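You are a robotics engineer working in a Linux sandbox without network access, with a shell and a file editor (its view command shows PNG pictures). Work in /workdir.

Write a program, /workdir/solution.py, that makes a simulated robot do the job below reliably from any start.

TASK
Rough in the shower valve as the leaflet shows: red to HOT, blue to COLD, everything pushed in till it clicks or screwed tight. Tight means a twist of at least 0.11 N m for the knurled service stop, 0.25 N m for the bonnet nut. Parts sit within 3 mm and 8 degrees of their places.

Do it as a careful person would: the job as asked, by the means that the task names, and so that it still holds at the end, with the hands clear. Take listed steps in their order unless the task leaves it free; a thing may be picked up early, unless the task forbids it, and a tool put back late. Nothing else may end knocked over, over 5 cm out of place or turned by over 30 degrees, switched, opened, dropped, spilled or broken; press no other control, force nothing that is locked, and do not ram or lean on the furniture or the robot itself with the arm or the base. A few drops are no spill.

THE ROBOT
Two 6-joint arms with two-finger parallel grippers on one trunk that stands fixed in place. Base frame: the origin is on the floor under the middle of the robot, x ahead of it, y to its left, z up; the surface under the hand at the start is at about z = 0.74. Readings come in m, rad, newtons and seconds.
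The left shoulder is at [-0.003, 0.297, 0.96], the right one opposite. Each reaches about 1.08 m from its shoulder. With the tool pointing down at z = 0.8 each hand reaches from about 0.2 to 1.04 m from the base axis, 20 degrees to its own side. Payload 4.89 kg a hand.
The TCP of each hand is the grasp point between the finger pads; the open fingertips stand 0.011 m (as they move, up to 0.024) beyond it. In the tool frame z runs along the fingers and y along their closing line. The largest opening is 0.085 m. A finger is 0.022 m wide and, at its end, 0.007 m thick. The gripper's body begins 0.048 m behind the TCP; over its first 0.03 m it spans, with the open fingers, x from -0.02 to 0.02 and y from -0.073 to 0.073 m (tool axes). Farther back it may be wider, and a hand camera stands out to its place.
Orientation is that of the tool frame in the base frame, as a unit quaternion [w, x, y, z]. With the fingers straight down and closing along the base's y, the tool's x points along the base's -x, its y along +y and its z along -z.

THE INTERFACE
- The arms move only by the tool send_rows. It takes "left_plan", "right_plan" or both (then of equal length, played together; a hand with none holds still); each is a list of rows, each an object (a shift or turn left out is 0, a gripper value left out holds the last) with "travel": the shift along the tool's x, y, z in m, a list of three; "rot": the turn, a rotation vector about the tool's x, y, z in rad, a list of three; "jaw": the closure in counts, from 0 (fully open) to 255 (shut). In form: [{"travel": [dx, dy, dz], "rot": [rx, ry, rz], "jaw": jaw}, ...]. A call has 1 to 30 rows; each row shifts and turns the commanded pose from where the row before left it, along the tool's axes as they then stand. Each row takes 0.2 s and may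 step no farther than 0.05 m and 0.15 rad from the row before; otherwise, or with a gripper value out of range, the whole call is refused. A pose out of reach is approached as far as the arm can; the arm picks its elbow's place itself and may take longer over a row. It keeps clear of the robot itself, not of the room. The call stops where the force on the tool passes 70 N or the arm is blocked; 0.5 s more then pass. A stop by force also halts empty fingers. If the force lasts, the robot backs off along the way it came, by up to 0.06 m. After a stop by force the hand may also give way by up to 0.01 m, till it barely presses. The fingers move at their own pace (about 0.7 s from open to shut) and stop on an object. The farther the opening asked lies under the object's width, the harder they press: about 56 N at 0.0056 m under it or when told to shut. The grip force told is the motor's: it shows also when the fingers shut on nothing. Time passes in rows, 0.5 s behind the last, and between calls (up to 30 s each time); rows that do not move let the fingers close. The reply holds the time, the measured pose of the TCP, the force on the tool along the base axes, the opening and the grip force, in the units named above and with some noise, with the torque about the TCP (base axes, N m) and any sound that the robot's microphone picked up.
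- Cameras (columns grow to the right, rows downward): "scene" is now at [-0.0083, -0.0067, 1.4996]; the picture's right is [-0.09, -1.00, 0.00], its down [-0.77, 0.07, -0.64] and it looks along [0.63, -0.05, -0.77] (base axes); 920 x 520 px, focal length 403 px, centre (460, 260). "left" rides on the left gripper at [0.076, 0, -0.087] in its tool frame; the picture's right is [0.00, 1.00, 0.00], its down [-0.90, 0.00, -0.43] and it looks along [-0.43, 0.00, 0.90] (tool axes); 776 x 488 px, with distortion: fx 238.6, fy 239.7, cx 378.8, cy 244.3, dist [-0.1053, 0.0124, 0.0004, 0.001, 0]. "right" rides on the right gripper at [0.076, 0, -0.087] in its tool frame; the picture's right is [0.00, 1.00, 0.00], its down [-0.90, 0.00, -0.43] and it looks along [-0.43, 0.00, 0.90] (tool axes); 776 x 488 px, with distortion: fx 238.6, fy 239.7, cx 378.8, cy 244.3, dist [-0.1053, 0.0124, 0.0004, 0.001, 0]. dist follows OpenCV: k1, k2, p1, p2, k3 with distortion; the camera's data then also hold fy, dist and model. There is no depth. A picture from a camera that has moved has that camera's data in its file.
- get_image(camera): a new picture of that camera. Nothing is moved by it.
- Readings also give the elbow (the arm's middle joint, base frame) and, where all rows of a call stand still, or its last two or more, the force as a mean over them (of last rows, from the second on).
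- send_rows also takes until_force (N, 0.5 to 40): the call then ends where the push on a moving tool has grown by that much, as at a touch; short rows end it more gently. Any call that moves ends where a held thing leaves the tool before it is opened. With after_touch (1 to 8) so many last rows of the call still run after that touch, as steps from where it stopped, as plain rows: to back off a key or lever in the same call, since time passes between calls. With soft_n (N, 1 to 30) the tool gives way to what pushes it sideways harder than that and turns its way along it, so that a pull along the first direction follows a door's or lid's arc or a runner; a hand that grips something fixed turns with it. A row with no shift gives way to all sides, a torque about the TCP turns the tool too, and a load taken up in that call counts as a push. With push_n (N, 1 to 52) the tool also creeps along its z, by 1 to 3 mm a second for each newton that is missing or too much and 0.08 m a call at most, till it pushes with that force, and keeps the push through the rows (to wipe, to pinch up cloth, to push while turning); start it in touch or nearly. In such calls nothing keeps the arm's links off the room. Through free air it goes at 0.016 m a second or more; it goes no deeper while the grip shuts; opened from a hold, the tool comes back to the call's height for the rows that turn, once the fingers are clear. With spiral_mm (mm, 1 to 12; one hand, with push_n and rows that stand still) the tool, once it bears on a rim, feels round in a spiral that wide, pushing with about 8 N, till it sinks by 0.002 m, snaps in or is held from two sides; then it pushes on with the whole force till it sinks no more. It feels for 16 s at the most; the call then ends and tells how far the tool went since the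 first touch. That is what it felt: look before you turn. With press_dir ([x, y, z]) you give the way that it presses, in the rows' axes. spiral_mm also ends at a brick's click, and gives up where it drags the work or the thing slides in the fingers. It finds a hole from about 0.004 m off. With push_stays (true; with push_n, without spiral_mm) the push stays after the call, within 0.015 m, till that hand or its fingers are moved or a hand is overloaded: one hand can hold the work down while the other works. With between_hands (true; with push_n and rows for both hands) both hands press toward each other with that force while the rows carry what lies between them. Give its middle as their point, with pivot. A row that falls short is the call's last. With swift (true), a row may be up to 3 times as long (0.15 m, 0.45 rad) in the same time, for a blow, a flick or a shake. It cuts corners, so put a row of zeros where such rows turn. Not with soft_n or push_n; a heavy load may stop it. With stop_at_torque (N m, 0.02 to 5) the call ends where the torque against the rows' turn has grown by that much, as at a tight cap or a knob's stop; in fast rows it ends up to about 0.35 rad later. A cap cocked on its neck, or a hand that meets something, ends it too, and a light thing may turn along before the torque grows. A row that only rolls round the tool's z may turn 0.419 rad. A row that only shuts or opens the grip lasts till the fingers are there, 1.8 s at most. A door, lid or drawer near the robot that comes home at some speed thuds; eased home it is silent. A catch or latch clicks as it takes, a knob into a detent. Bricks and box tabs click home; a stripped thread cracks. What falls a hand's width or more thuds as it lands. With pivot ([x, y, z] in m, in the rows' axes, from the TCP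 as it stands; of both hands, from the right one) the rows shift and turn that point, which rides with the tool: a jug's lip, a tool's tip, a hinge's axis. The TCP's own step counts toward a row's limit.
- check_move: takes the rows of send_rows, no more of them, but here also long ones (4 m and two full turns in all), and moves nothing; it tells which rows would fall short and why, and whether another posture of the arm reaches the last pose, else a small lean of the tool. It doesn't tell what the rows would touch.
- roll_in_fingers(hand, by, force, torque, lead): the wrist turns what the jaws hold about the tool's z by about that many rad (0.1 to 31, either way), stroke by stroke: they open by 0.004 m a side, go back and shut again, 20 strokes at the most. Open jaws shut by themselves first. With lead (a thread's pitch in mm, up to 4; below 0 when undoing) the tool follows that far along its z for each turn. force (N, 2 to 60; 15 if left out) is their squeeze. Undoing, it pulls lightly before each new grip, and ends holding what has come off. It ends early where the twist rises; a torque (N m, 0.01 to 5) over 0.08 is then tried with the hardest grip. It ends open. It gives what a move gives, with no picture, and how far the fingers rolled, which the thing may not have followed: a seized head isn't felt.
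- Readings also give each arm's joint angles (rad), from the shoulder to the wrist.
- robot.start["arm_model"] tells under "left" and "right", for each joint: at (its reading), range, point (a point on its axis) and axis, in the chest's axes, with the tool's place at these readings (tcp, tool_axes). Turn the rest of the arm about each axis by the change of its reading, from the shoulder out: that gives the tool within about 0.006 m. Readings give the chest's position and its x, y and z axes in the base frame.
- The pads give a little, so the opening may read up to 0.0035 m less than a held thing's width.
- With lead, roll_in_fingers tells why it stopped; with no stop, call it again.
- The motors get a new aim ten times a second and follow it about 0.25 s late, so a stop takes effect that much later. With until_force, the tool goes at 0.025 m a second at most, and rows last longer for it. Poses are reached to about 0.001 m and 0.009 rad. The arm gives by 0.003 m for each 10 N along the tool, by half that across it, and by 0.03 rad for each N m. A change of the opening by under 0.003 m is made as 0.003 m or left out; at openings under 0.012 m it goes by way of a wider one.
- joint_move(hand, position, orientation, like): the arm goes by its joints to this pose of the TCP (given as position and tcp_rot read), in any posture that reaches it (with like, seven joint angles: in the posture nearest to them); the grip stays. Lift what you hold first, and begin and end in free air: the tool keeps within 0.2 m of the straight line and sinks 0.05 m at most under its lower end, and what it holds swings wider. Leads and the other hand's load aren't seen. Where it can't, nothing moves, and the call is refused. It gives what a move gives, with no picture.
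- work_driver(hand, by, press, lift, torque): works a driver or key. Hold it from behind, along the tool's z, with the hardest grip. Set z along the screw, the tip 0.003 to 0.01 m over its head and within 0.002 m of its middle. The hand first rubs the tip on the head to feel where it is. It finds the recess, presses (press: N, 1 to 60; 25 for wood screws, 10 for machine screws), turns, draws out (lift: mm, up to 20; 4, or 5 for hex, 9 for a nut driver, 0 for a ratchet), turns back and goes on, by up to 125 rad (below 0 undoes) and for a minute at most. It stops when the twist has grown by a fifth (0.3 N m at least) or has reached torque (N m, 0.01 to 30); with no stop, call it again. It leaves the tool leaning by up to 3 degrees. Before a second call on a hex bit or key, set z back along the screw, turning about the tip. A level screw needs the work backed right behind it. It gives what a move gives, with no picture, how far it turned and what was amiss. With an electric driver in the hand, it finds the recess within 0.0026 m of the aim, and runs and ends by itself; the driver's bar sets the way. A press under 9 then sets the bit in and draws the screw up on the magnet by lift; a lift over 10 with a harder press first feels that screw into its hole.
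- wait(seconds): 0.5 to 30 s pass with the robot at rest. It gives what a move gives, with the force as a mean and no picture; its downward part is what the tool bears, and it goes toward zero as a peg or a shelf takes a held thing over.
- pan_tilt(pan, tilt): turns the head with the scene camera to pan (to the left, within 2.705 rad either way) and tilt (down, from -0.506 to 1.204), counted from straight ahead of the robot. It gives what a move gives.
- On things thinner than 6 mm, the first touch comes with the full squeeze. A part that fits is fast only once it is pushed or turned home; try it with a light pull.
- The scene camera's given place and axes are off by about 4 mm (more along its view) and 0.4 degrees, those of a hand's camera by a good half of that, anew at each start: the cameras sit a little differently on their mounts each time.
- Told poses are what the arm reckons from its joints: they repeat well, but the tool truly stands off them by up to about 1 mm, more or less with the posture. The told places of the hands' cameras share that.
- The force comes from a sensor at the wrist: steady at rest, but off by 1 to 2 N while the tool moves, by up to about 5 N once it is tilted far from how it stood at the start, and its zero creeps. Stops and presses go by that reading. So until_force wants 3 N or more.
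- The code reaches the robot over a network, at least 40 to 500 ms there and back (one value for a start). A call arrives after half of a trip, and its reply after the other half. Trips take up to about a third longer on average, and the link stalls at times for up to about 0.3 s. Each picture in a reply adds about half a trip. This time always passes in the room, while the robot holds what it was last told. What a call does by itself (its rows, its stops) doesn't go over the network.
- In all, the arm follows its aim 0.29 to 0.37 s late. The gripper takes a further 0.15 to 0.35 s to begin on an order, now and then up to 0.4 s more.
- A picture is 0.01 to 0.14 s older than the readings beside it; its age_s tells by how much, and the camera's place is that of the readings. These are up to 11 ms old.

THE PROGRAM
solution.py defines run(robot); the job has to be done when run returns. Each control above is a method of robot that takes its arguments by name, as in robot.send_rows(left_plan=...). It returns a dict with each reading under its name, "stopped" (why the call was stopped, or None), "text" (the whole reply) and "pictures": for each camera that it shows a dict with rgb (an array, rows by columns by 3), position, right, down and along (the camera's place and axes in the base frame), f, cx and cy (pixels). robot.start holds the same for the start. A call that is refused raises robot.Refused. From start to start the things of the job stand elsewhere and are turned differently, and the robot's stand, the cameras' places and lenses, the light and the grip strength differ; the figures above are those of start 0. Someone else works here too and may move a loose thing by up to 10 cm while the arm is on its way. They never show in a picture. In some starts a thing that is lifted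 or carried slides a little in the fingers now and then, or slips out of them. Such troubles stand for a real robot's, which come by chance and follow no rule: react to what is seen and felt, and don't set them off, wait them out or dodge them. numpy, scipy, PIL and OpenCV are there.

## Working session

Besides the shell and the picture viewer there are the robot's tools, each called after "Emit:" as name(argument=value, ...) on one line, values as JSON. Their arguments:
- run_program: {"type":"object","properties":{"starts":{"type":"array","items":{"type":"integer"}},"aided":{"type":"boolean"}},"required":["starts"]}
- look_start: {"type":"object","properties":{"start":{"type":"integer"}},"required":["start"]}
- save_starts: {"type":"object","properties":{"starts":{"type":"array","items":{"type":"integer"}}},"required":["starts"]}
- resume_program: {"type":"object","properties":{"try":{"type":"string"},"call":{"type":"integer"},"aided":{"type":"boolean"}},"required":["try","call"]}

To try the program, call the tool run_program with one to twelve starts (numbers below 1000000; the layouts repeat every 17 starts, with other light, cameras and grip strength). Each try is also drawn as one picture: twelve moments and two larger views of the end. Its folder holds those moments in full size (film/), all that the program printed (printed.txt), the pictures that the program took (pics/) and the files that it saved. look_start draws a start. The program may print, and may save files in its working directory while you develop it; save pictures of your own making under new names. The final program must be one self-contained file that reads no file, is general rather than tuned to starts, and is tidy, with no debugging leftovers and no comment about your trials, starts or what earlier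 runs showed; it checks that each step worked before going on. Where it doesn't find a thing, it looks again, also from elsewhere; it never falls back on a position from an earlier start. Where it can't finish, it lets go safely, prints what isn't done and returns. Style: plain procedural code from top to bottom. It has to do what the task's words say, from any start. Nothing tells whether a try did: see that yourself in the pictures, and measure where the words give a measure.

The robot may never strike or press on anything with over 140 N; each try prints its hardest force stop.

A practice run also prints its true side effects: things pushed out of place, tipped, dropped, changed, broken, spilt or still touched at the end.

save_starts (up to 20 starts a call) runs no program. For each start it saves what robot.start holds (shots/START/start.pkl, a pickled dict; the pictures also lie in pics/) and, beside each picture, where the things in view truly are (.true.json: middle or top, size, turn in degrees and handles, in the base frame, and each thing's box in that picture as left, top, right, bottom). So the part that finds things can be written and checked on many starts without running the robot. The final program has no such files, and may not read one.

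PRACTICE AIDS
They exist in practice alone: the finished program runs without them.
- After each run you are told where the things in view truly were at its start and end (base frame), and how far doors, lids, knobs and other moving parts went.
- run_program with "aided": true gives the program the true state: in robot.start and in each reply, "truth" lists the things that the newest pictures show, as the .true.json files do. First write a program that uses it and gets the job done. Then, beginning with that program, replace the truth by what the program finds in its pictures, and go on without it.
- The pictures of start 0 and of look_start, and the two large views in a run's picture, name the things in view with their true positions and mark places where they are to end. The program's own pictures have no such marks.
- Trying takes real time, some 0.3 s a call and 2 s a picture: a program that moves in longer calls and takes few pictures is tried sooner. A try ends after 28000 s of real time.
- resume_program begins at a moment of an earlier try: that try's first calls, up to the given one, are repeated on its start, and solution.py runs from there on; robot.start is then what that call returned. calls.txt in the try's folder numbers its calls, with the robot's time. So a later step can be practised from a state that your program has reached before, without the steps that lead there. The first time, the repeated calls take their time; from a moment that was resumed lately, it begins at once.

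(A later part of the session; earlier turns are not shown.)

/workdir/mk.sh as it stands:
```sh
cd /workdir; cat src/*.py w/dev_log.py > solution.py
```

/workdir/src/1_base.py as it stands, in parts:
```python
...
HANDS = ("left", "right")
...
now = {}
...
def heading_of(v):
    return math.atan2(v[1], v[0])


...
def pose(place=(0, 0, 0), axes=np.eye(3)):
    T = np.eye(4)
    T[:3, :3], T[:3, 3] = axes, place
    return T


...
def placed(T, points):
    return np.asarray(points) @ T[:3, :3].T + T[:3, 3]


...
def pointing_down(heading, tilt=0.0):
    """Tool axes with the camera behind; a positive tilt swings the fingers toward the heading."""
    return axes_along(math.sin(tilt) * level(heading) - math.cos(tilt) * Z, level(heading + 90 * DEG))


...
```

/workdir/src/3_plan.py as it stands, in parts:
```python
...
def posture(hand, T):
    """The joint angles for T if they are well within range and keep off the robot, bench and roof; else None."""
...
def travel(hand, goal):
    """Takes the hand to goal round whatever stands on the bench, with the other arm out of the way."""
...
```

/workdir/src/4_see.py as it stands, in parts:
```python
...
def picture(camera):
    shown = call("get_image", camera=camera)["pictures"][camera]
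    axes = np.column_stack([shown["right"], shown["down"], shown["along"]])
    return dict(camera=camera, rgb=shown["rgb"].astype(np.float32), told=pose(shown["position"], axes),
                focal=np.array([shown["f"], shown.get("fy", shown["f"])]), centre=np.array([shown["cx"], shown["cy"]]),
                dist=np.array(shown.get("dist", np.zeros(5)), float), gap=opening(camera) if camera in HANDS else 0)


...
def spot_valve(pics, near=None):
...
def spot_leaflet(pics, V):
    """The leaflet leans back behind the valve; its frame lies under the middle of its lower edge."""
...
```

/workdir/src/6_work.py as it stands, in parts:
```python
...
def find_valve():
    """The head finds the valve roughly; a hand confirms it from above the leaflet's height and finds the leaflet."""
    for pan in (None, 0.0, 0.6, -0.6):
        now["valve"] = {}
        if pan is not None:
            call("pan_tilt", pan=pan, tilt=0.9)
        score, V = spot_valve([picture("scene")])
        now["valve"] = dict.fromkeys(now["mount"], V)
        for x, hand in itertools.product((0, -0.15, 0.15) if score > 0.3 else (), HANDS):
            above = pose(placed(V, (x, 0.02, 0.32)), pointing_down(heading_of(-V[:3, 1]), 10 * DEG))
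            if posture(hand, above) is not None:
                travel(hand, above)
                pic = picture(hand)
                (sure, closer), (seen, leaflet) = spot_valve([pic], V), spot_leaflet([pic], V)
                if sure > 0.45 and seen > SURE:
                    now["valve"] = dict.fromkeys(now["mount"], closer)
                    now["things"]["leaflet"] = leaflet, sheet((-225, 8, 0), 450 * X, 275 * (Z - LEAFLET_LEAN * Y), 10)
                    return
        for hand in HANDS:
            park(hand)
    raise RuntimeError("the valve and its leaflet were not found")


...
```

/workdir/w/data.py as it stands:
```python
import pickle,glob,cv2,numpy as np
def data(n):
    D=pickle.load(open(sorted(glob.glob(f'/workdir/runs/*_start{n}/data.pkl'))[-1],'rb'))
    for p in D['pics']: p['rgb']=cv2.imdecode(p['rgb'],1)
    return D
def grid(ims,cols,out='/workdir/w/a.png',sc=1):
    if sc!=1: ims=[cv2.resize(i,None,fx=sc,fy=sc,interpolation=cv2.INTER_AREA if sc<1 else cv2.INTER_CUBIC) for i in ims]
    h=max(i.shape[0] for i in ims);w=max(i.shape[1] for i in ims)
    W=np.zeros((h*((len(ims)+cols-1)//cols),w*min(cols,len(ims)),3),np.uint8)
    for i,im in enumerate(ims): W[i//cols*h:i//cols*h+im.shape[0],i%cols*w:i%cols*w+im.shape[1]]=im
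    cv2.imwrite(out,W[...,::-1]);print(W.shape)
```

```bash
cd /workdir; cat w/m.py; cat w/off.py; cat w/t7.py; python w/m.py w/a.png 2 1 0 runs/014_start18/pics/007_scene.png runs/014_start18/pics/011_left.png runs/014_start18/pics/023_left.png runs/014_start18/pics/035_left.png
```

```text
import sys
from PIL import Image
# usage: m.py out cols scale crop(l,t,r,b or -) files...
out,cols,sc,crop=sys.argv[1],int(sys.argv[2]),float(sys.argv[3]),sys.argv[4]
ims=[]
for f in sys.argv[5:]:
    c=crop
    if ':' in f: f,c=f.split(':')
    im=Image.open(f).convert('RGB')
    if c!='-': im=im.crop(tuple(map(int,c.split(','))))
    ims.append(im.resize((int(im.width*sc),int(im.height*sc)),Image.BICUBIC if sc>1 else Image.LANCZOS))
w=max(i.width for i in ims);h=max(i.height for i in ims)
W=Image.new('RGB',(w*min(cols,len(ims)),h*((len(ims)+cols-1)//cols)))
for i,im in enumerate(ims): W.paste(im,((i%cols)*w,(i//cols)*h))
W.save(out);print(W.size)
import sys,pickle,glob,time,os
exec(''.join(open(f).read() for f in sorted(glob.glob('/workdir/src/*.py'))))
from data import data,grid
np.set_printoptions(suppress=True,precision=2,linewidth=170)
def topic(p):
    global call
    call=lambda *a,**k:{'pictures':{p['cam']:p}}
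    q=picture(p['cam']);q.update(tag=p['tag'],truth=p['truth'],tool=p['tool']);return q
def setup(n,cal=True):
    D=data(n);now.clear()
    now.update(mount={c:np.eye(4) for c in('left','right','scene')},parts=[new_part(*s) for s in STEPS],things={},held=dict.fromkeys(HANDS),readings={h+'_gripper_width':0.04 for h in HANDS},valve={h:D['V'] for h in('left','right','scene')})
    now['valve skin']=np.vstack([skin(valve_faces()),slab(220,140,18,4)])
    l=[t for p in D['pics'] for t in p['truth'] if 'leaf' in t['name']][0]
    D['L']=pose([*l['centre'][:2],BENCH],turn(Z*(l['yaw']+180)*DEG));now['things']['leaflet']=(D['L'],sheet((-210,96,0),(420,0,0),(0,-150,266),10))
    if cal:
        for h,(V,M) in pickle.load(open('/workdir/w/cals.pkl','rb'))[n].items(): now['valve'][h]=V;now['mount'][h]=M
    return D,[topic(p) for p in D['pics']]
def crop(pic,points,c,half,n=300):
    e=eye_of(pic);A=axes_along(c-e[:3,3],e[:3,1]);g=np.linspace(-half,half,n)
    im=cv2.remap(pic['rgb'],project(pic,c+g[None,:,None]*A[:,0]+g[:,None,None]*A[:,1]).astype(np.float32),None,cv2.INTER_CUBIC).clip(0,255).astype(np.uint8)
    if len(points):
        d=(points-e[:3,3])@A;d=d[:,:2]/d[:,2:]*np.linalg.norm(c-e[:3,3])
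        for x,y in np.round((d/half+1)/2*(n-1)).astype(int):
            if 0<=x<n and 0<=y<n: im[y,x]=(0,255,255)
    return im
def true_poses(part,truth):
    out=[]
    for t in truth:
        if (part['name'] if part['kind']!='stop' else 'stop') in t['name']:
            c=np.array(t['centre']);y=t['yaw']*DEG
            if part['kind']=='cartridge': c=c+1.75*MM*level(y+90*DEG)
            out.append(resting(part,c,y+(180 if part['kind']=='stop' else 90 if part['ways'][0] else -90)*DEG,part['ways'][0]))
    return out
def world(n):
    D,pics=setup(n);st=pickle.load(open('/workdir/shots/0/start.pkl','rb'));learn_arm(st);now['readings']=dict(st);now['parked arm']={};now['aim']={}
    for h in HANDS:
        T,c=arm_at(h,joints_for(h,parking(h)));c=np.vstack([c,T[:3,3]])
        now['parked arm'][h]=np.vstack([np.linspace(a,b,5) for a,b in zip(c,c[1:])]);now['aim'][h]=parking(h);now['readings'][h+'_gripper_width']=0.04;now['valve'][h]=D['V']
    now['things']['block']=(D['V']@pose([-0.2,-0.1,0]),slab(90,44,20,4))
    for i,p in enumerate(now['parts']): p['pose']=true_poses(p,D['truth'])[1 if i==1 else 0]
    return D,pics
from off import *
def err(T,G,mod=360): E=inverse(G)@T;return np.round([E[0,3]/MM,E[1,3]/MM,(heading_of(E[:,0])/DEG+mod/2)%mod-mod/2],0)
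for n in range(17,33):
    D,pics=setup(n);Vs=now['valve'];L=now['things'].pop('leaflet');now['valve']={};t=time.time()
    s,V=spot_valve([dict(pics[0])]);o=[n,round(s,2),err(V,D['V'])]
    now['valve']={c:V for c in Vs}
    s,T=spot_leaflet([dict(pics[0])],V);o+=['L',round(s,2),err(T,D['L']@pose([0,0.096,0]))]
    s,T=spot_valve([dict(p) for p in pics if p['tag']=='valve' and p['camera']=='left'],V);o+=['V',round(s,2),err(T,D['V'])]
    now['valve']=Vs;now['things']['leaflet']=L
    s,T=spot_block([p for p in pics if p['tag']=='survey'],D['V']);o+=['B',round(s,2),err(T,D['V']@pose([-0.2,-0.1,0]),180)]
    print(*o,round(time.time()-t,1))Traceback (most recent call last):
  File "/workdir/w/m.py", line 10, in <module>
    if c!='-': im=im.crop(tuple(map(int,c.split(','))))
                  ~~~~~~~^^^^^^^^^^^^^^^^^^^^^^^^^^^^^^
    if box[2] < box[0]:
       ~~~^^^
IndexError: tuple index out of range
```

```bash
cd /workdir; python w/m.py w/a.png 2 0.8 - runs/014_start18/pics/007_scene.png runs/014_start18/pics/011_left.png runs/014_start18/pics/023_left.png runs/014_start25/pics/007_scene.png
```

```text
(1472, 832)
```

View /workdir/w/a.png

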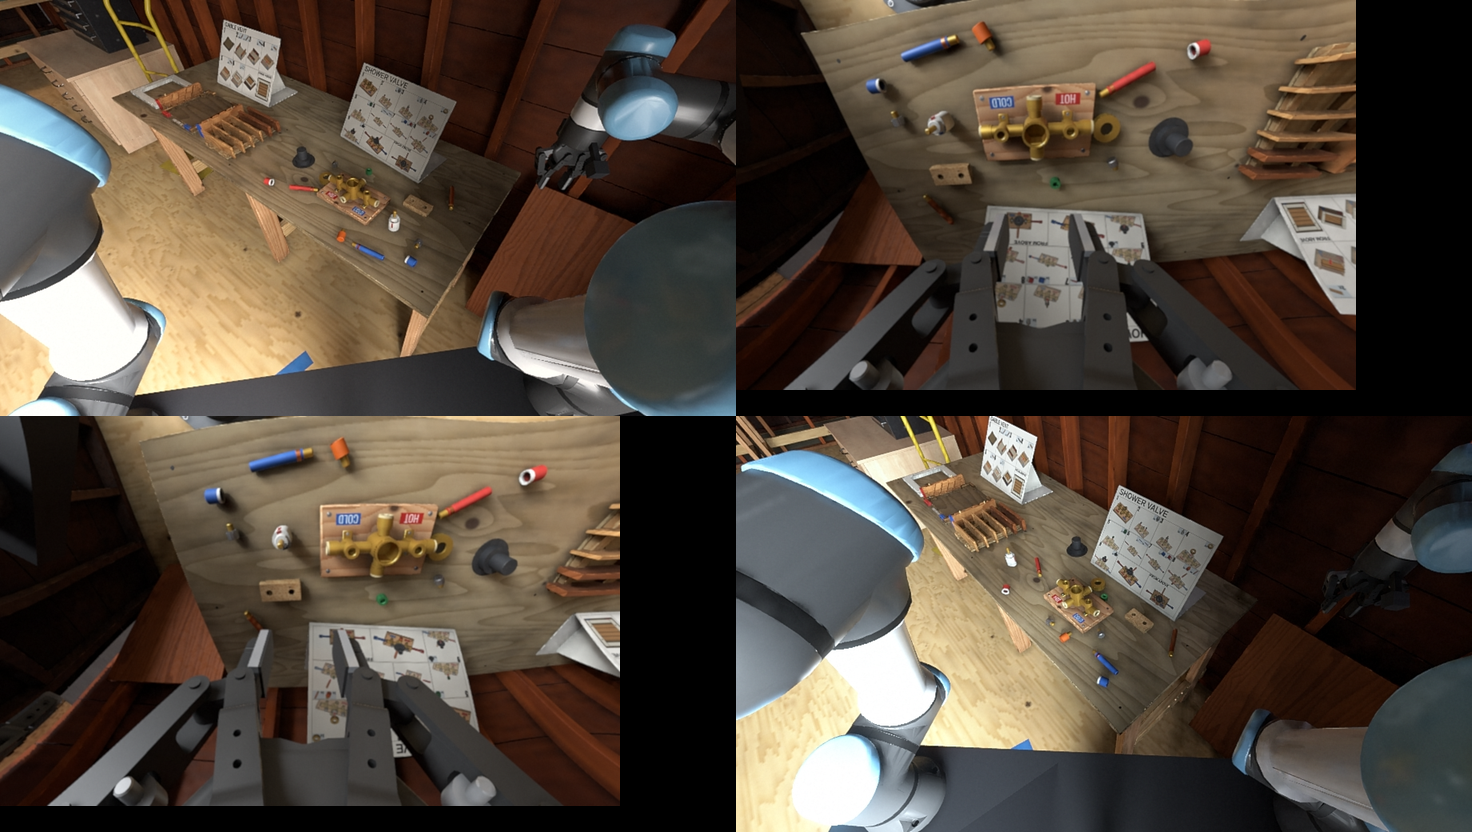

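```bash
cd /workdir; python - <<'E'
s=open('src/6_work.py').read()
old=s[s.index('        score, V = spot_valve([picture("scene")])'):s.index('                if sure > 0.45')]
new='''        scene = picture("scene")
        score, V = spot_valve([scene])
        now["valve"] = dict.fromkeys(now["mount"], V)
        for x, hand, way in itertools.product((0, -0.15, 0.15) if score > 0.3 else (), HANDS, (-1, 1)):
            above = pose(placed(V, (x, 0.02, 0.32)), pointing_down(heading_of(way * V[:3, 0])))
            if posture(hand, above) is not None:
                travel(hand, above)
                pic = picture(hand)
                sure, closer = spot_valve([pic], V)
                seen, leaflet = max((spot_leaflet([either], V) for either in (scene, pic)), key=lambda match: match[0])
'''
open('src/6_work.py','w').write(s.replace(old,new))
E
sh mk.sh
```

```text
(no output)
```

Emit:
run_program(starts=[18,25], aided=true)

```text
start 18: the program ran to its end; ended at 1200 s after 391 calls; force stops 0; side effects: none; picture: runs/015_start18/film.png
truly, at the start (base frame, m): valve cartridge middle [0.56, -0.169, 0.78], turned -30.0 degrees; red supply tail middle [0.77, 0.118, 0.748], turned 164.0 degrees; red test cap middle [0.818, 0.245, 0.752], turned 154.0 degrees; knurled service stop middle [0.888, 0.0, 0.751], turned -13.0 degrees; blue supply tail middle [0.478, -0.074, 0.748], turned -36.0 degrees; blue test cap middle [0.423, -0.193, 0.752], turned -46.0 degrees; knurled service stop middle [0.48, -0.227, 0.751], turned 141.0 degrees; copper riser middle [0.659, -0.392, 0.748], turned 70.0 degrees; blanking plug middle [0.546, -0.001, 0.752], turned -108.0 degrees; bonnet nut middle [0.81, 0.037, 0.748], turned -66.0 degrees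; limit ring middle [0.827, -0.123, 0.748], turned 18.0 degrees; plaster guard middle [0.933, 0.123, 0.768], turned -126.0 degrees; drilled block middle [0.633, -0.265, 0.75], turned -135.0 degrees
truly, at the end (base frame, m): red supply tail middle [0.802, 0.046, 0.782], turned 135.0 degrees; red test cap middle [0.837, 0.08, 0.782], turned 135.0 degrees; knurled service stop middle [0.746, -0.01, 0.809], turned 138.0 degrees; blue supply tail middle [0.605, -0.151, 0.782], turned -45.0 degrees; blue test cap middle [0.57, -0.186, 0.782], turned -45.0 degrees; knurled service stop middle [0.661, -0.095, 0.809], turned -179.0 degrees; copper riser middle [0.772, -0.121, 0.782], turned 45.0 degrees; blanking plug middle [0.661, -0.01, 0.782], turned -135.0 degrees; plaster guard middle [0.704, -0.053, 0.839], turned -141.0 degrees; drilled block middle [0.633, -0.265, 0.75], turned -135.0 degrees
The valve is roughed in.

start 25: the program ran to its end; ended at 1127 s after 376 calls; force stops 0; side effects: none; picture: runs/015_start25/film.png
truly, at the start (base frame, m): valve cartridge middle [0.879, 0.41, 0.78], turned 77.0 degrees; red supply tail middle [0.856, 0.299, 0.748], turned 108.0 degrees; red test cap middle [0.725, 0.394, 0.752], turned 96.0 degrees; knurled service stop middle [0.576, 0.206, 0.751], turned -123.0 degrees; blue supply tail middle [0.435, 0.019, 0.748], turned -45.0 degrees; blue test cap middle [0.368, 0.021, 0.752], turned -22.0 degrees; knurled service stop middle [0.541, 0.039, 0.751], turned 21.0 degrees; copper riser middle [0.517, -0.195, 0.748], turned 76.0 degrees; blanking plug middle [0.523, 0.148, 0.752], turned -135.0 degrees; bonnet nut middle [0.767, 0.059, 0.748], turned -123.0 degrees; limit ring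 middle [0.7, 0.032, 0.748], turned -167.0 degrees; plaster guard middle [0.976, 0.158, 0.768], turned 21.0 degrees; drilled block middle [0.598, -0.088, 0.75], turned -135.0 degrees; leaflet middle [0.82, -0.123, 0.873], turned -134.0 degrees
truly, at the end (base frame, m): red supply tail middle [0.767, 0.222, 0.782], turned 135.0 degrees; red test cap middle [0.801, 0.257, 0.782], turned 135.0 degrees; knurled service stop middle [0.711, 0.166, 0.809], turned 154.0 degrees; blue supply tail middle [0.57, 0.025, 0.782], turned -45.0 degrees; blue test cap middle [0.535, -0.009, 0.782], turned -45.0 degrees; knurled service stop middle [0.626, 0.081, 0.809], turned 164.0 degrees; copper riser middle [0.737, 0.056, 0.782], turned 45.0 degrees; blanking plug middle [0.625, 0.167, 0.783], turned -135.0 degrees; plaster guard middle [0.668, 0.124, 0.839], turned 21.0 degrees
The valve is roughed in.
```

```bash
cd /workdir; cat runs/015_start18/log.txt; cat runs/015_start18/printed.txt; ls runs/015_start18
```

```text
#5 spot_valve 0.64 [710. -54.] 42
#8 spot_valve 0.73 [704.5 -50.9] 45
#8 spot_leaflet 0.91 [ 902.5 -163.2] 40
#8 spot_leaflet 0.54 [ 898.8 -166.6] 40
#16 spot_valve 0.72 [703.1 -52.3] 45
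#16 fit_valve [703.3 -52.9 739.9] [-1.7  1.7  2.8] 0.82
#27 spot_valve 0.72 [703.1 -52.3] 45
#27 fit_valve [703.2 -52.9 740.5] [ 1.  -0.4 -1.3] 0.72
#50 spot_block 0.5 [ 631.3 -265. ] 45
#53 look_closely service stop at COLD right 0.93 [ 479.6 -225.7  751. ] 0
#61 pick_up right home cost 1.2 lean 45 w 21.1/21.2 F 43
#63 measure_held mid [-1.5 -0.2  0.3] rot [ 0.  -1.3 -0. ] tip [-0.2 -1.6  0.9] 0.65 true (array([ 0.1, -0.5, -2.3]), 1)
#65     send_rows stopped in row 9 (right hand): the force on the tool changed by as much as was asked; the commanded pose now lies on the row's line, as far along as the tool got
#66     send_rows the right tool went since the first touch: [0.0003, 0.0004, 0.0002] | stopped in row 3 (right hand): it sank and bears again, or is held from two sides; the commanded pose is now the measured one
#70 shows_at service stop at COLD 0.88 (array([-0.4,  0.3,  4. ]), 0, -165.0)
#74     roll_in_fingers fingers rolled: 18.326 | strokes: 7
#75     roll_in_fingers fingers rolled: 0.489 | strokes: 2 | stopped: the twist at the wrist rose to the torque asked for
#77 screw_down True
#82 push 9 gap -0.1 F [0.2 0.4 4.7]
#83 press_end -0.1
#83 do_step DONE service stop at COLD 364 cpu 69
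#85 look_closely service stop at HOT right 0.93 [888.1  -0.4 751. ] 0
#94 pick_up right home cost 1.5 lean 30 w 21.1/21.2 F 43
#97 measure_held mid [ 0.7 -0.2  0.5] rot [ 0.  -0.7 -0. ] tip [-0.2 -0.2 -0.8] 0.48 true (array([-0.8, -0.8, -1. ]), 1)
#99     send_rows stopped in row 10 (right hand): the force on the tool changed by as much as was asked; the commanded pose now lies on the row's line, as far along as the tool got
#104 shows_at service stop at HOT 0.82 (array([-0.6, -0.5,  4. ]), 0, 137.0)
#108     roll_in_fingers fingers rolled: 18.151 | strokes: 7
#109     roll_in_fingers fingers rolled: 0.489 | strokes: 2 | stopped: the twist at the wrist rose to the torque asked for
#111 screw_down True
#114     send_rows stopped in row 9 (right hand): the force on the tool changed by as much as was asked; the commanded pose now lies on the row's line, as far along as the tool got
#117 push 6 gap 0.0 F [-0.8  1.4  4.8]
#118 press_end 0.0
#118 do_step DONE service stop at HOT 539 cpu 81
#120 look_closely valve cartridge right 0.74 [ 561.2 -167.4  780.5] 1
#130 pick_up right home cost 0.1 lean 0 w 23.3/24.0 F 43
#132 measure_held mid [ 0.2 -0.3  0.7] rot [-0.3 -1.4 -0. ] tip [-0.1  0.8 -0.7] 0.62 true (array([ 2.6,  0.9, -0. ]), 1)
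#135     send_rows stopped in row 9 (right hand): the force on the tool changed by as much as was asked; the commanded pose now lies on the row's line, as far along as the tool got
#153 push 48 gap -1.3 F [-1.3  1.7  4.8]
#157 shows_at valve cartridge 0.57 (array([-1.2, -1.5, -0.5]), 0, -135.0)
#160     send_rows stopped in row 19 (right hand): the force on the tool changed by as much as was asked; the commanded pose now lies on the row's line, as far along as the tool got
#171 push 56 gap -0.5 F [1.  0.  4.5]
#172 press_end -0.5
#172 do_step DONE valve cartridge 632 cpu 89
#174 look_closely bonnet nut right 0.96 [810.   36.2 749. ] 1
#182 pick_up right home cost 0.0 lean 0 w 53.5/53.6 F 43
#184 measure_held mid [ 0.1 -0.4  0.1] rot [ 0.   0.3 -0. ] tip [ 0.4  0.1 -0.1] 0.59 true (array([-0.5, -0.1,  0.7]), 0)
#187     send_rows stopped in row 28 (right hand): the force on the tool changed by as much as was asked; the commanded pose now lies on the row's line, as far along as the tool got
#191 shows_at bonnet nut 0.97 (array([-0.5,  0.6,  4. ]), 0, -81.0)
#195     roll_in_fingers fingers rolled: 18.326 | strokes: 7
#196     roll_in_fingers fingers rolled: 0.489 | strokes: 2 | stopped: the twist at the wrist rose to the torque asked for
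#198 screw_down True
#202     send_rows stopped in row 9 (right hand): the force on the tool changed by as much as was asked; the commanded pose now lies on the row's line, as far along as the tool got
#205 push 6 gap 0.4 F [-1.1  0.3  4.8]
#206 press_end 0.4
#206 do_step DONE bonnet nut 790 cpu 97
#208 look_closely limit ring right 0.95 [ 826.8 -123.8  748.5] 1
#215 pick_up right home cost 0.0 lean 0 w 23.4/23.2 F 44
#217 measure_held mid [ 0.1 -0.2 -0.3] rot [0.  0.2 0. ] tip [ 0.2 -0.1  0.3] 0.77 true (array([-0.2, -0.1,  0.4]), 0)
#219     send_rows stopped in row 16 (right hand): the force on the tool changed by as much as was asked; the commanded pose now lies on the row's line, as far along as the tool got
#222     send_rows heard: snap
#223 push 26 gap -0.2 F [0.4 1.6 4.4]
#227 shows_at limit ring 0.65 (array([-0.5,  0.6, -0.5]), 0, 17.0)
#227 do_step DONE limit ring 828 cpu 105
#229 look_closely red supply tail right 0.8 [769.3 117.3 748.2] 0
#236 pick_up right home cost 0.1 lean 0 w 15.5/15.2 F 43
#238 measure_held mid [ 0.7 -0.3  0.2] rot [-0.   0.7  0. ] tip [-0.3  0.5 -0.7] 0.89 true (array([ 0.1,  0.5, -0.2]), 90)
#240     send_rows stopped in row 11 (right hand): the force on the tool changed by as much as was asked; the commanded pose now lies on the row's line, as far along as the tool got
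#242     send_rows heard: snap
#243 push 29 gap 0.0 F [ 1.5 -2.3  6.7]
#247 shows_at red supply tail 0.8 (array([ 1. , -0.5,  0.8]), 90, 135.0)
#247 do_step DONE red supply tail 873 cpu 113
#249 look_closely blue supply tail right 0.85 [477.3 -73.2 748.2] 0
#256 pick_up right home cost 0.0 lean 0 w 15.5/15.2 F 43
#258 measure_held mid [-1.1 -0.3  0.8] rot [-0.   0.   0.1] tip [ 0.4 -0.9 -1.1] 0.8 true (array([-0.3, -0.4,  0.3]), 90)
#262     send_rows stopped in row 11 (right hand): the force on the tool changed by as much as was asked; the commanded pose now lies on the row's line, as far along as the tool got
#265     send_rows heard: snap
#266 push 30 gap -0.1 F [ 4.9 -1.5  4.3]
#270 shows_at blue supply tail 0.82 (array([ 0.8, -0.5, -0.2]), 90, -45.0)
#270 do_step DONE blue supply tail 921 cpu 121
#272 look_closely blue test cap right 0.9 [ 422.6 -192.8  752.6] 0
#280 pick_up right home cost 0.0 lean 0 w 24.3/24.0 F 43
#282 measure_held mid [ 0.2  0.  -0. ] rot [ 0.  -0.2 -0. ] tip [-0.   0.1  0.2] 0.72 true (array([ 0.4, -0.3,  0.5]), 90)
#285     send_rows stopped in row 12 (right hand): the force on the tool changed by as much as was asked; the commanded pose now lies on the row's line, as far along as the tool got
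#287     send_rows heard: snap
#288 push 26 gap 0.2 F [4.  0.6 5.5]
#292 shows_at blue test cap 0.92 (array([ 1.1, -0.5,  0.3]), 90, -45.0)
#292 do_step DONE blue test cap 965 cpu 129
#295 look_closely red test cap right 0.9 [817.5 244.5 752.6] 0
#304 pick_up left home cost 0.1 lean 0 w 24.3/24.0 F 43
#306 measure_held mid [-0.2  0.5  0.5] rot [0.  0.5 0.1] tip [ 0.5 -0.4  0.2] 0.74 true (array([-0.5,  0.3,  0.6]), 90)
#309     send_rows stopped in row 7 (left hand): the force on the tool changed by as much as was asked; the commanded pose now lies on the row's line, as far along as the tool got
#310     send_rows the left tool went since the first touch: [0.0005, -0.0005, -0.0004] | stopped in row 3 (left hand): it sank and bears again, or is held from two sides; the commanded pose is now the measured one
#313     send_rows heard: snap
#314 push 29 gap 0.7 F [-0.2 -0.7  5.6]
#318 shows_at red test cap 0.86 (array([-0.6,  0.1,  0.5]), 90, 135.0)
#318 do_step DONE red test cap 1029 cpu 132
#320 look_closely blanking plug left 0.95 [545.6  -0.8 751.6] 0
#327 pick_up left home cost 0.0 lean 0 w 23.5/23.2 F 43
#329 measure_held mid [-0.5  0.2  1. ] rot [ 0.   0.5 -0.1] tip [-0.3 -1.2 -0.5] 0.74 true (array([-0.2,  0. , -0.4]), 90)
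#331     send_rows stopped in row 7 (left hand): the force on the tool changed by as much as was asked; the commanded pose now lies on the row's line, as far along as the tool got
#335     send_rows heard: snap
#336 push 24 gap 0.3 F [-0.   0.2  4.5]
#340 shows_at blanking plug 0.82 (array([-0.4,  0.1,  0.3]), 90, -135.0)
#340 do_step DONE blanking plug 1068 cpu 137
#342 look_closely copper riser left 0.96 [ 659.5 -391.8  747.5] 0
#351 pick_up right home cost 0.0 lean 0 w 15.3/15.2 F 43
#353 measure_held mid [ 0.2 -0.5  0.4] rot [-0.   1.  -0.1] tip [-0.5  0.5 -0.2] 0.73 true (array([ 0.2, -0.3,  0.8]), 90)
#356     send_rows stopped in row 11 (right hand): the force on the tool changed by as much as was asked; the commanded pose now lies on the row's line, as far along as the tool got
#358     send_rows heard: snap
#359 push 21 gap 0.7 F [ 3.  -2.   6.1]
#363 shows_at copper riser 0.87 (array([ 1.1, -0.5,  0.3]), 90, 45.0)
#363 do_step DONE copper riser 1126 cpu 139
#366 look_closely plaster guard right 0.95 [932.9 122.5 768.7] 1
#376 pick_up left home cost 0.1 lean 15 w 37.4/37.6 F 43
#378 measure_held mid [ 0.5  0.3 -0.1] rot [-0.2 -1.5  0. ] tip [-0.3  0.4 -0. ] 0.81 true (array([ 0.5,  0.4, -0.8]), 0)
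#384     send_rows heard: snap
#385 push 25 gap 0.0 F [-3.1 -1.8  3.8]
#389 shows_at plaster guard 0.89 (array([-0.4,  0.6,  0.9]), 0, -141.0)
#389 do_step DONE plaster guard 1189 cpu 142
#391 PRINT The valve is roughed in.
The valve is roughed in.
calls.txt
film
film.png
held.pkl
log.txt
pics
printed.txt
solution.py
```

View /workdir/runs/015_start18/film.png

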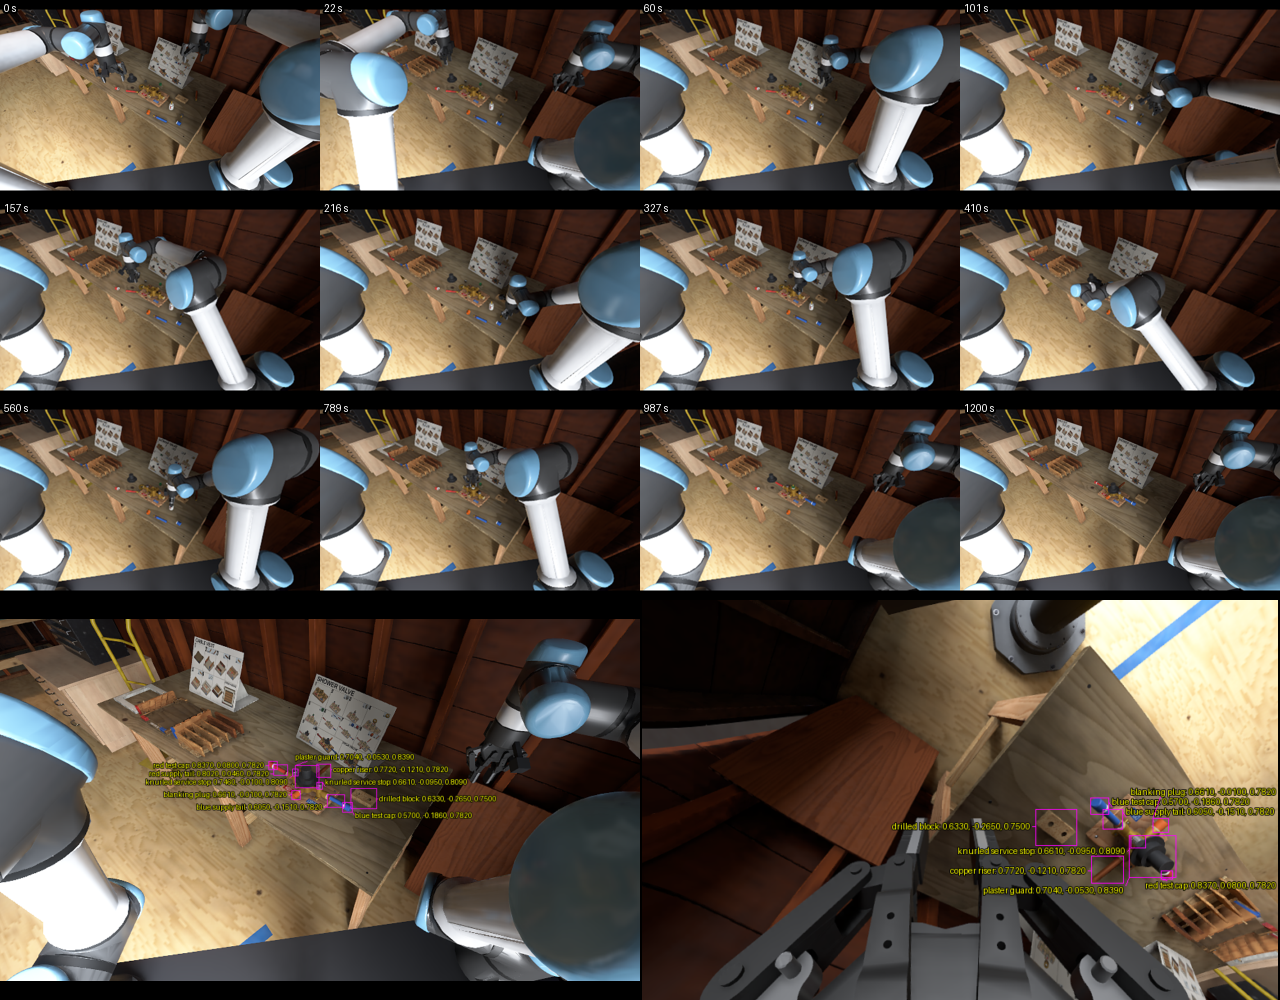

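```bash
cd /workdir; cat > w/lg.sh <<'E'
#!/bin/sh
grep -v "force on the tool changed by as much" "$@" | cut -c1-210
E
chmod +x w/lg.sh; w/lg.sh runs/015_start25/log.txt | grep -v "measure_held\|shows_at\|look_closely"; git init -q . 2>/dev/null; cp -r src w/src_015
```

```text
#5 spot_valve 0.64 [674. 126.] 42
#7 spot_valve 0.71 [669.7 124.8] 45
#7 spot_leaflet 0.82 [745.8 -58.3] 48
#7 spot_leaflet 0.51 [753.6 -44.6] 46
#15 spot_valve 0.68 [668.3 123.4] 45
#15 fit_valve [668.2 123.2 740.5] [-1.   1.3  1.5] 0.82
#25 spot_valve 0.61 [668.3 123.4] 45
#25 fit_valve [669.  123.2 740.9] [-1.4 -2.3  2.5] 0.8
#51 spot_block 0.5 [596.  -88.9] 45
#60 pick_up left home cost 1.3 lean 45 w 21.1/21.1 F 51
#73     roll_in_fingers fingers rolled: 18.5 | strokes: 7
#74     roll_in_fingers fingers rolled: 0.122 | strokes: 2 | stopped: the twist at the wrist rose to the torque asked for
#76 screw_down True
#82 push 7 gap 0.1 F [-0.1  0.5  5. ]
#83 press_end 0.1
#83 do_step DONE service stop at COLD 362 cpu 59
#92 pick_up left home cost 1.3 lean 45 w 21.1/21.1 F 51
#105     roll_in_fingers fingers rolled: 18.326 | strokes: 7
#106     roll_in_fingers fingers rolled: 0.297 | strokes: 2 | stopped: the twist at the wrist rose to the torque asked for
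#108 screw_down True
#114 push 7 gap -0.1 F [-0.3  0.7  4.5]
#115 press_end -0.1
#115 do_step DONE service stop at HOT 513 cpu 70
#125 pick_up left home cost 0.1 lean 0 w 23.4/23.7 F 51
#131     send_rows the left tool went since the first touch: [-0.0005, 0.0001, -0.0115] | stopped in row 3 (left hand): it sank and bears again, or is held from two sides; the commanded pose is now the measured
#146 push 48 gap -1.0 F [-0.4 -0.6  4.2]
#164 push 53 gap -0.0 F [ 0.5 -0.9  4.9]
#165 press_end -0.0
#165 do_step DONE valve cartridge 610 cpu 77
#175 pick_up left home cost 0.0 lean 0 w 53.5/53.6 F 50
#187     roll_in_fingers fingers rolled: 18.326 | strokes: 7
#188     roll_in_fingers fingers rolled: 0.297 | strokes: 2 | stopped: the twist at the wrist rose to the torque asked for
#190 screw_down True
#196 push 8 gap 0.6 F [0.8 0.6 5.3]
#197 press_end 0.6
#197 do_step DONE bonnet nut 764 cpu 89
#206 pick_up left home cost 0.0 lean 0 w 23.5/23.2 F 50
#213     send_rows heard: snap
#214 push 28 gap -0.0 F [-0.5 -0.6  4.2]
#218 do_step DONE limit ring 803 cpu 100
#228 pick_up left home cost 0.0 lean 0 w 15.5/15.3 F 50
#237     send_rows heard: snap
#238 push 22 gap 0.0 F [ 0.4 -1.2  7.1]
#242 do_step DONE red supply tail 850 cpu 103
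#252 pick_up left home cost 0.1 lean 0 w 15.5/15.5 F 51
#258     send_rows heard: snap
#259 push 23 gap 0.2 F [-1.6  0.3  7. ]
#263 do_step DONE blue supply tail 890 cpu 108
#272 pick_up left home cost 0.1 lean 0 w 24.3/23.9 F 50
#278     send_rows heard: snap
#279 push 23 gap 0.3 F [0.6 0.3 4.3]
#283 do_step DONE blue test cap 931 cpu 113
#293 pick_up left home cost 0.0 lean 0 w 24.3/23.9 F 50
#299     send_rows heard: snap
#300 push 22 gap 0.9 F [ 2.4 -0.3  6.2]
#304 do_step DONE red test cap 973 cpu 115
#315 pick_up left home cost 0.0 lean 0 w 23.5/23.2 F 50
#323     send_rows the left tool went since the first touch: [0.0061, -0.0075, 0.0018] | stopped in row 3 (left hand): it sank and bears again, or is held from two sides; the commanded pose is now the measured 
#325     send_rows heard: snap
#326 push 19 gap 0.1 F [0.7 1.4 4.9]
#330 do_step DONE blanking plug 1020 cpu 119
#339 pick_up left home cost 0.0 lean 0 w 15.3/15.3 F 50
#345     send_rows heard: snap
#346 push 28 gap -0.4 F [ 2.2 -2.6  7.3]
#350 do_step DONE copper riser 1063 cpu 124
#362 pick_up left home cost 0.1 lean 15 w 37.4/37.7 F 50
#370     send_rows heard: snap
#371 push 25 gap 0.2 F [-0.6 -1.   5.1]
#375 do_step DONE plaster guard 1120 cpu 126
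#376 PRINT The valve is roughed in.
```

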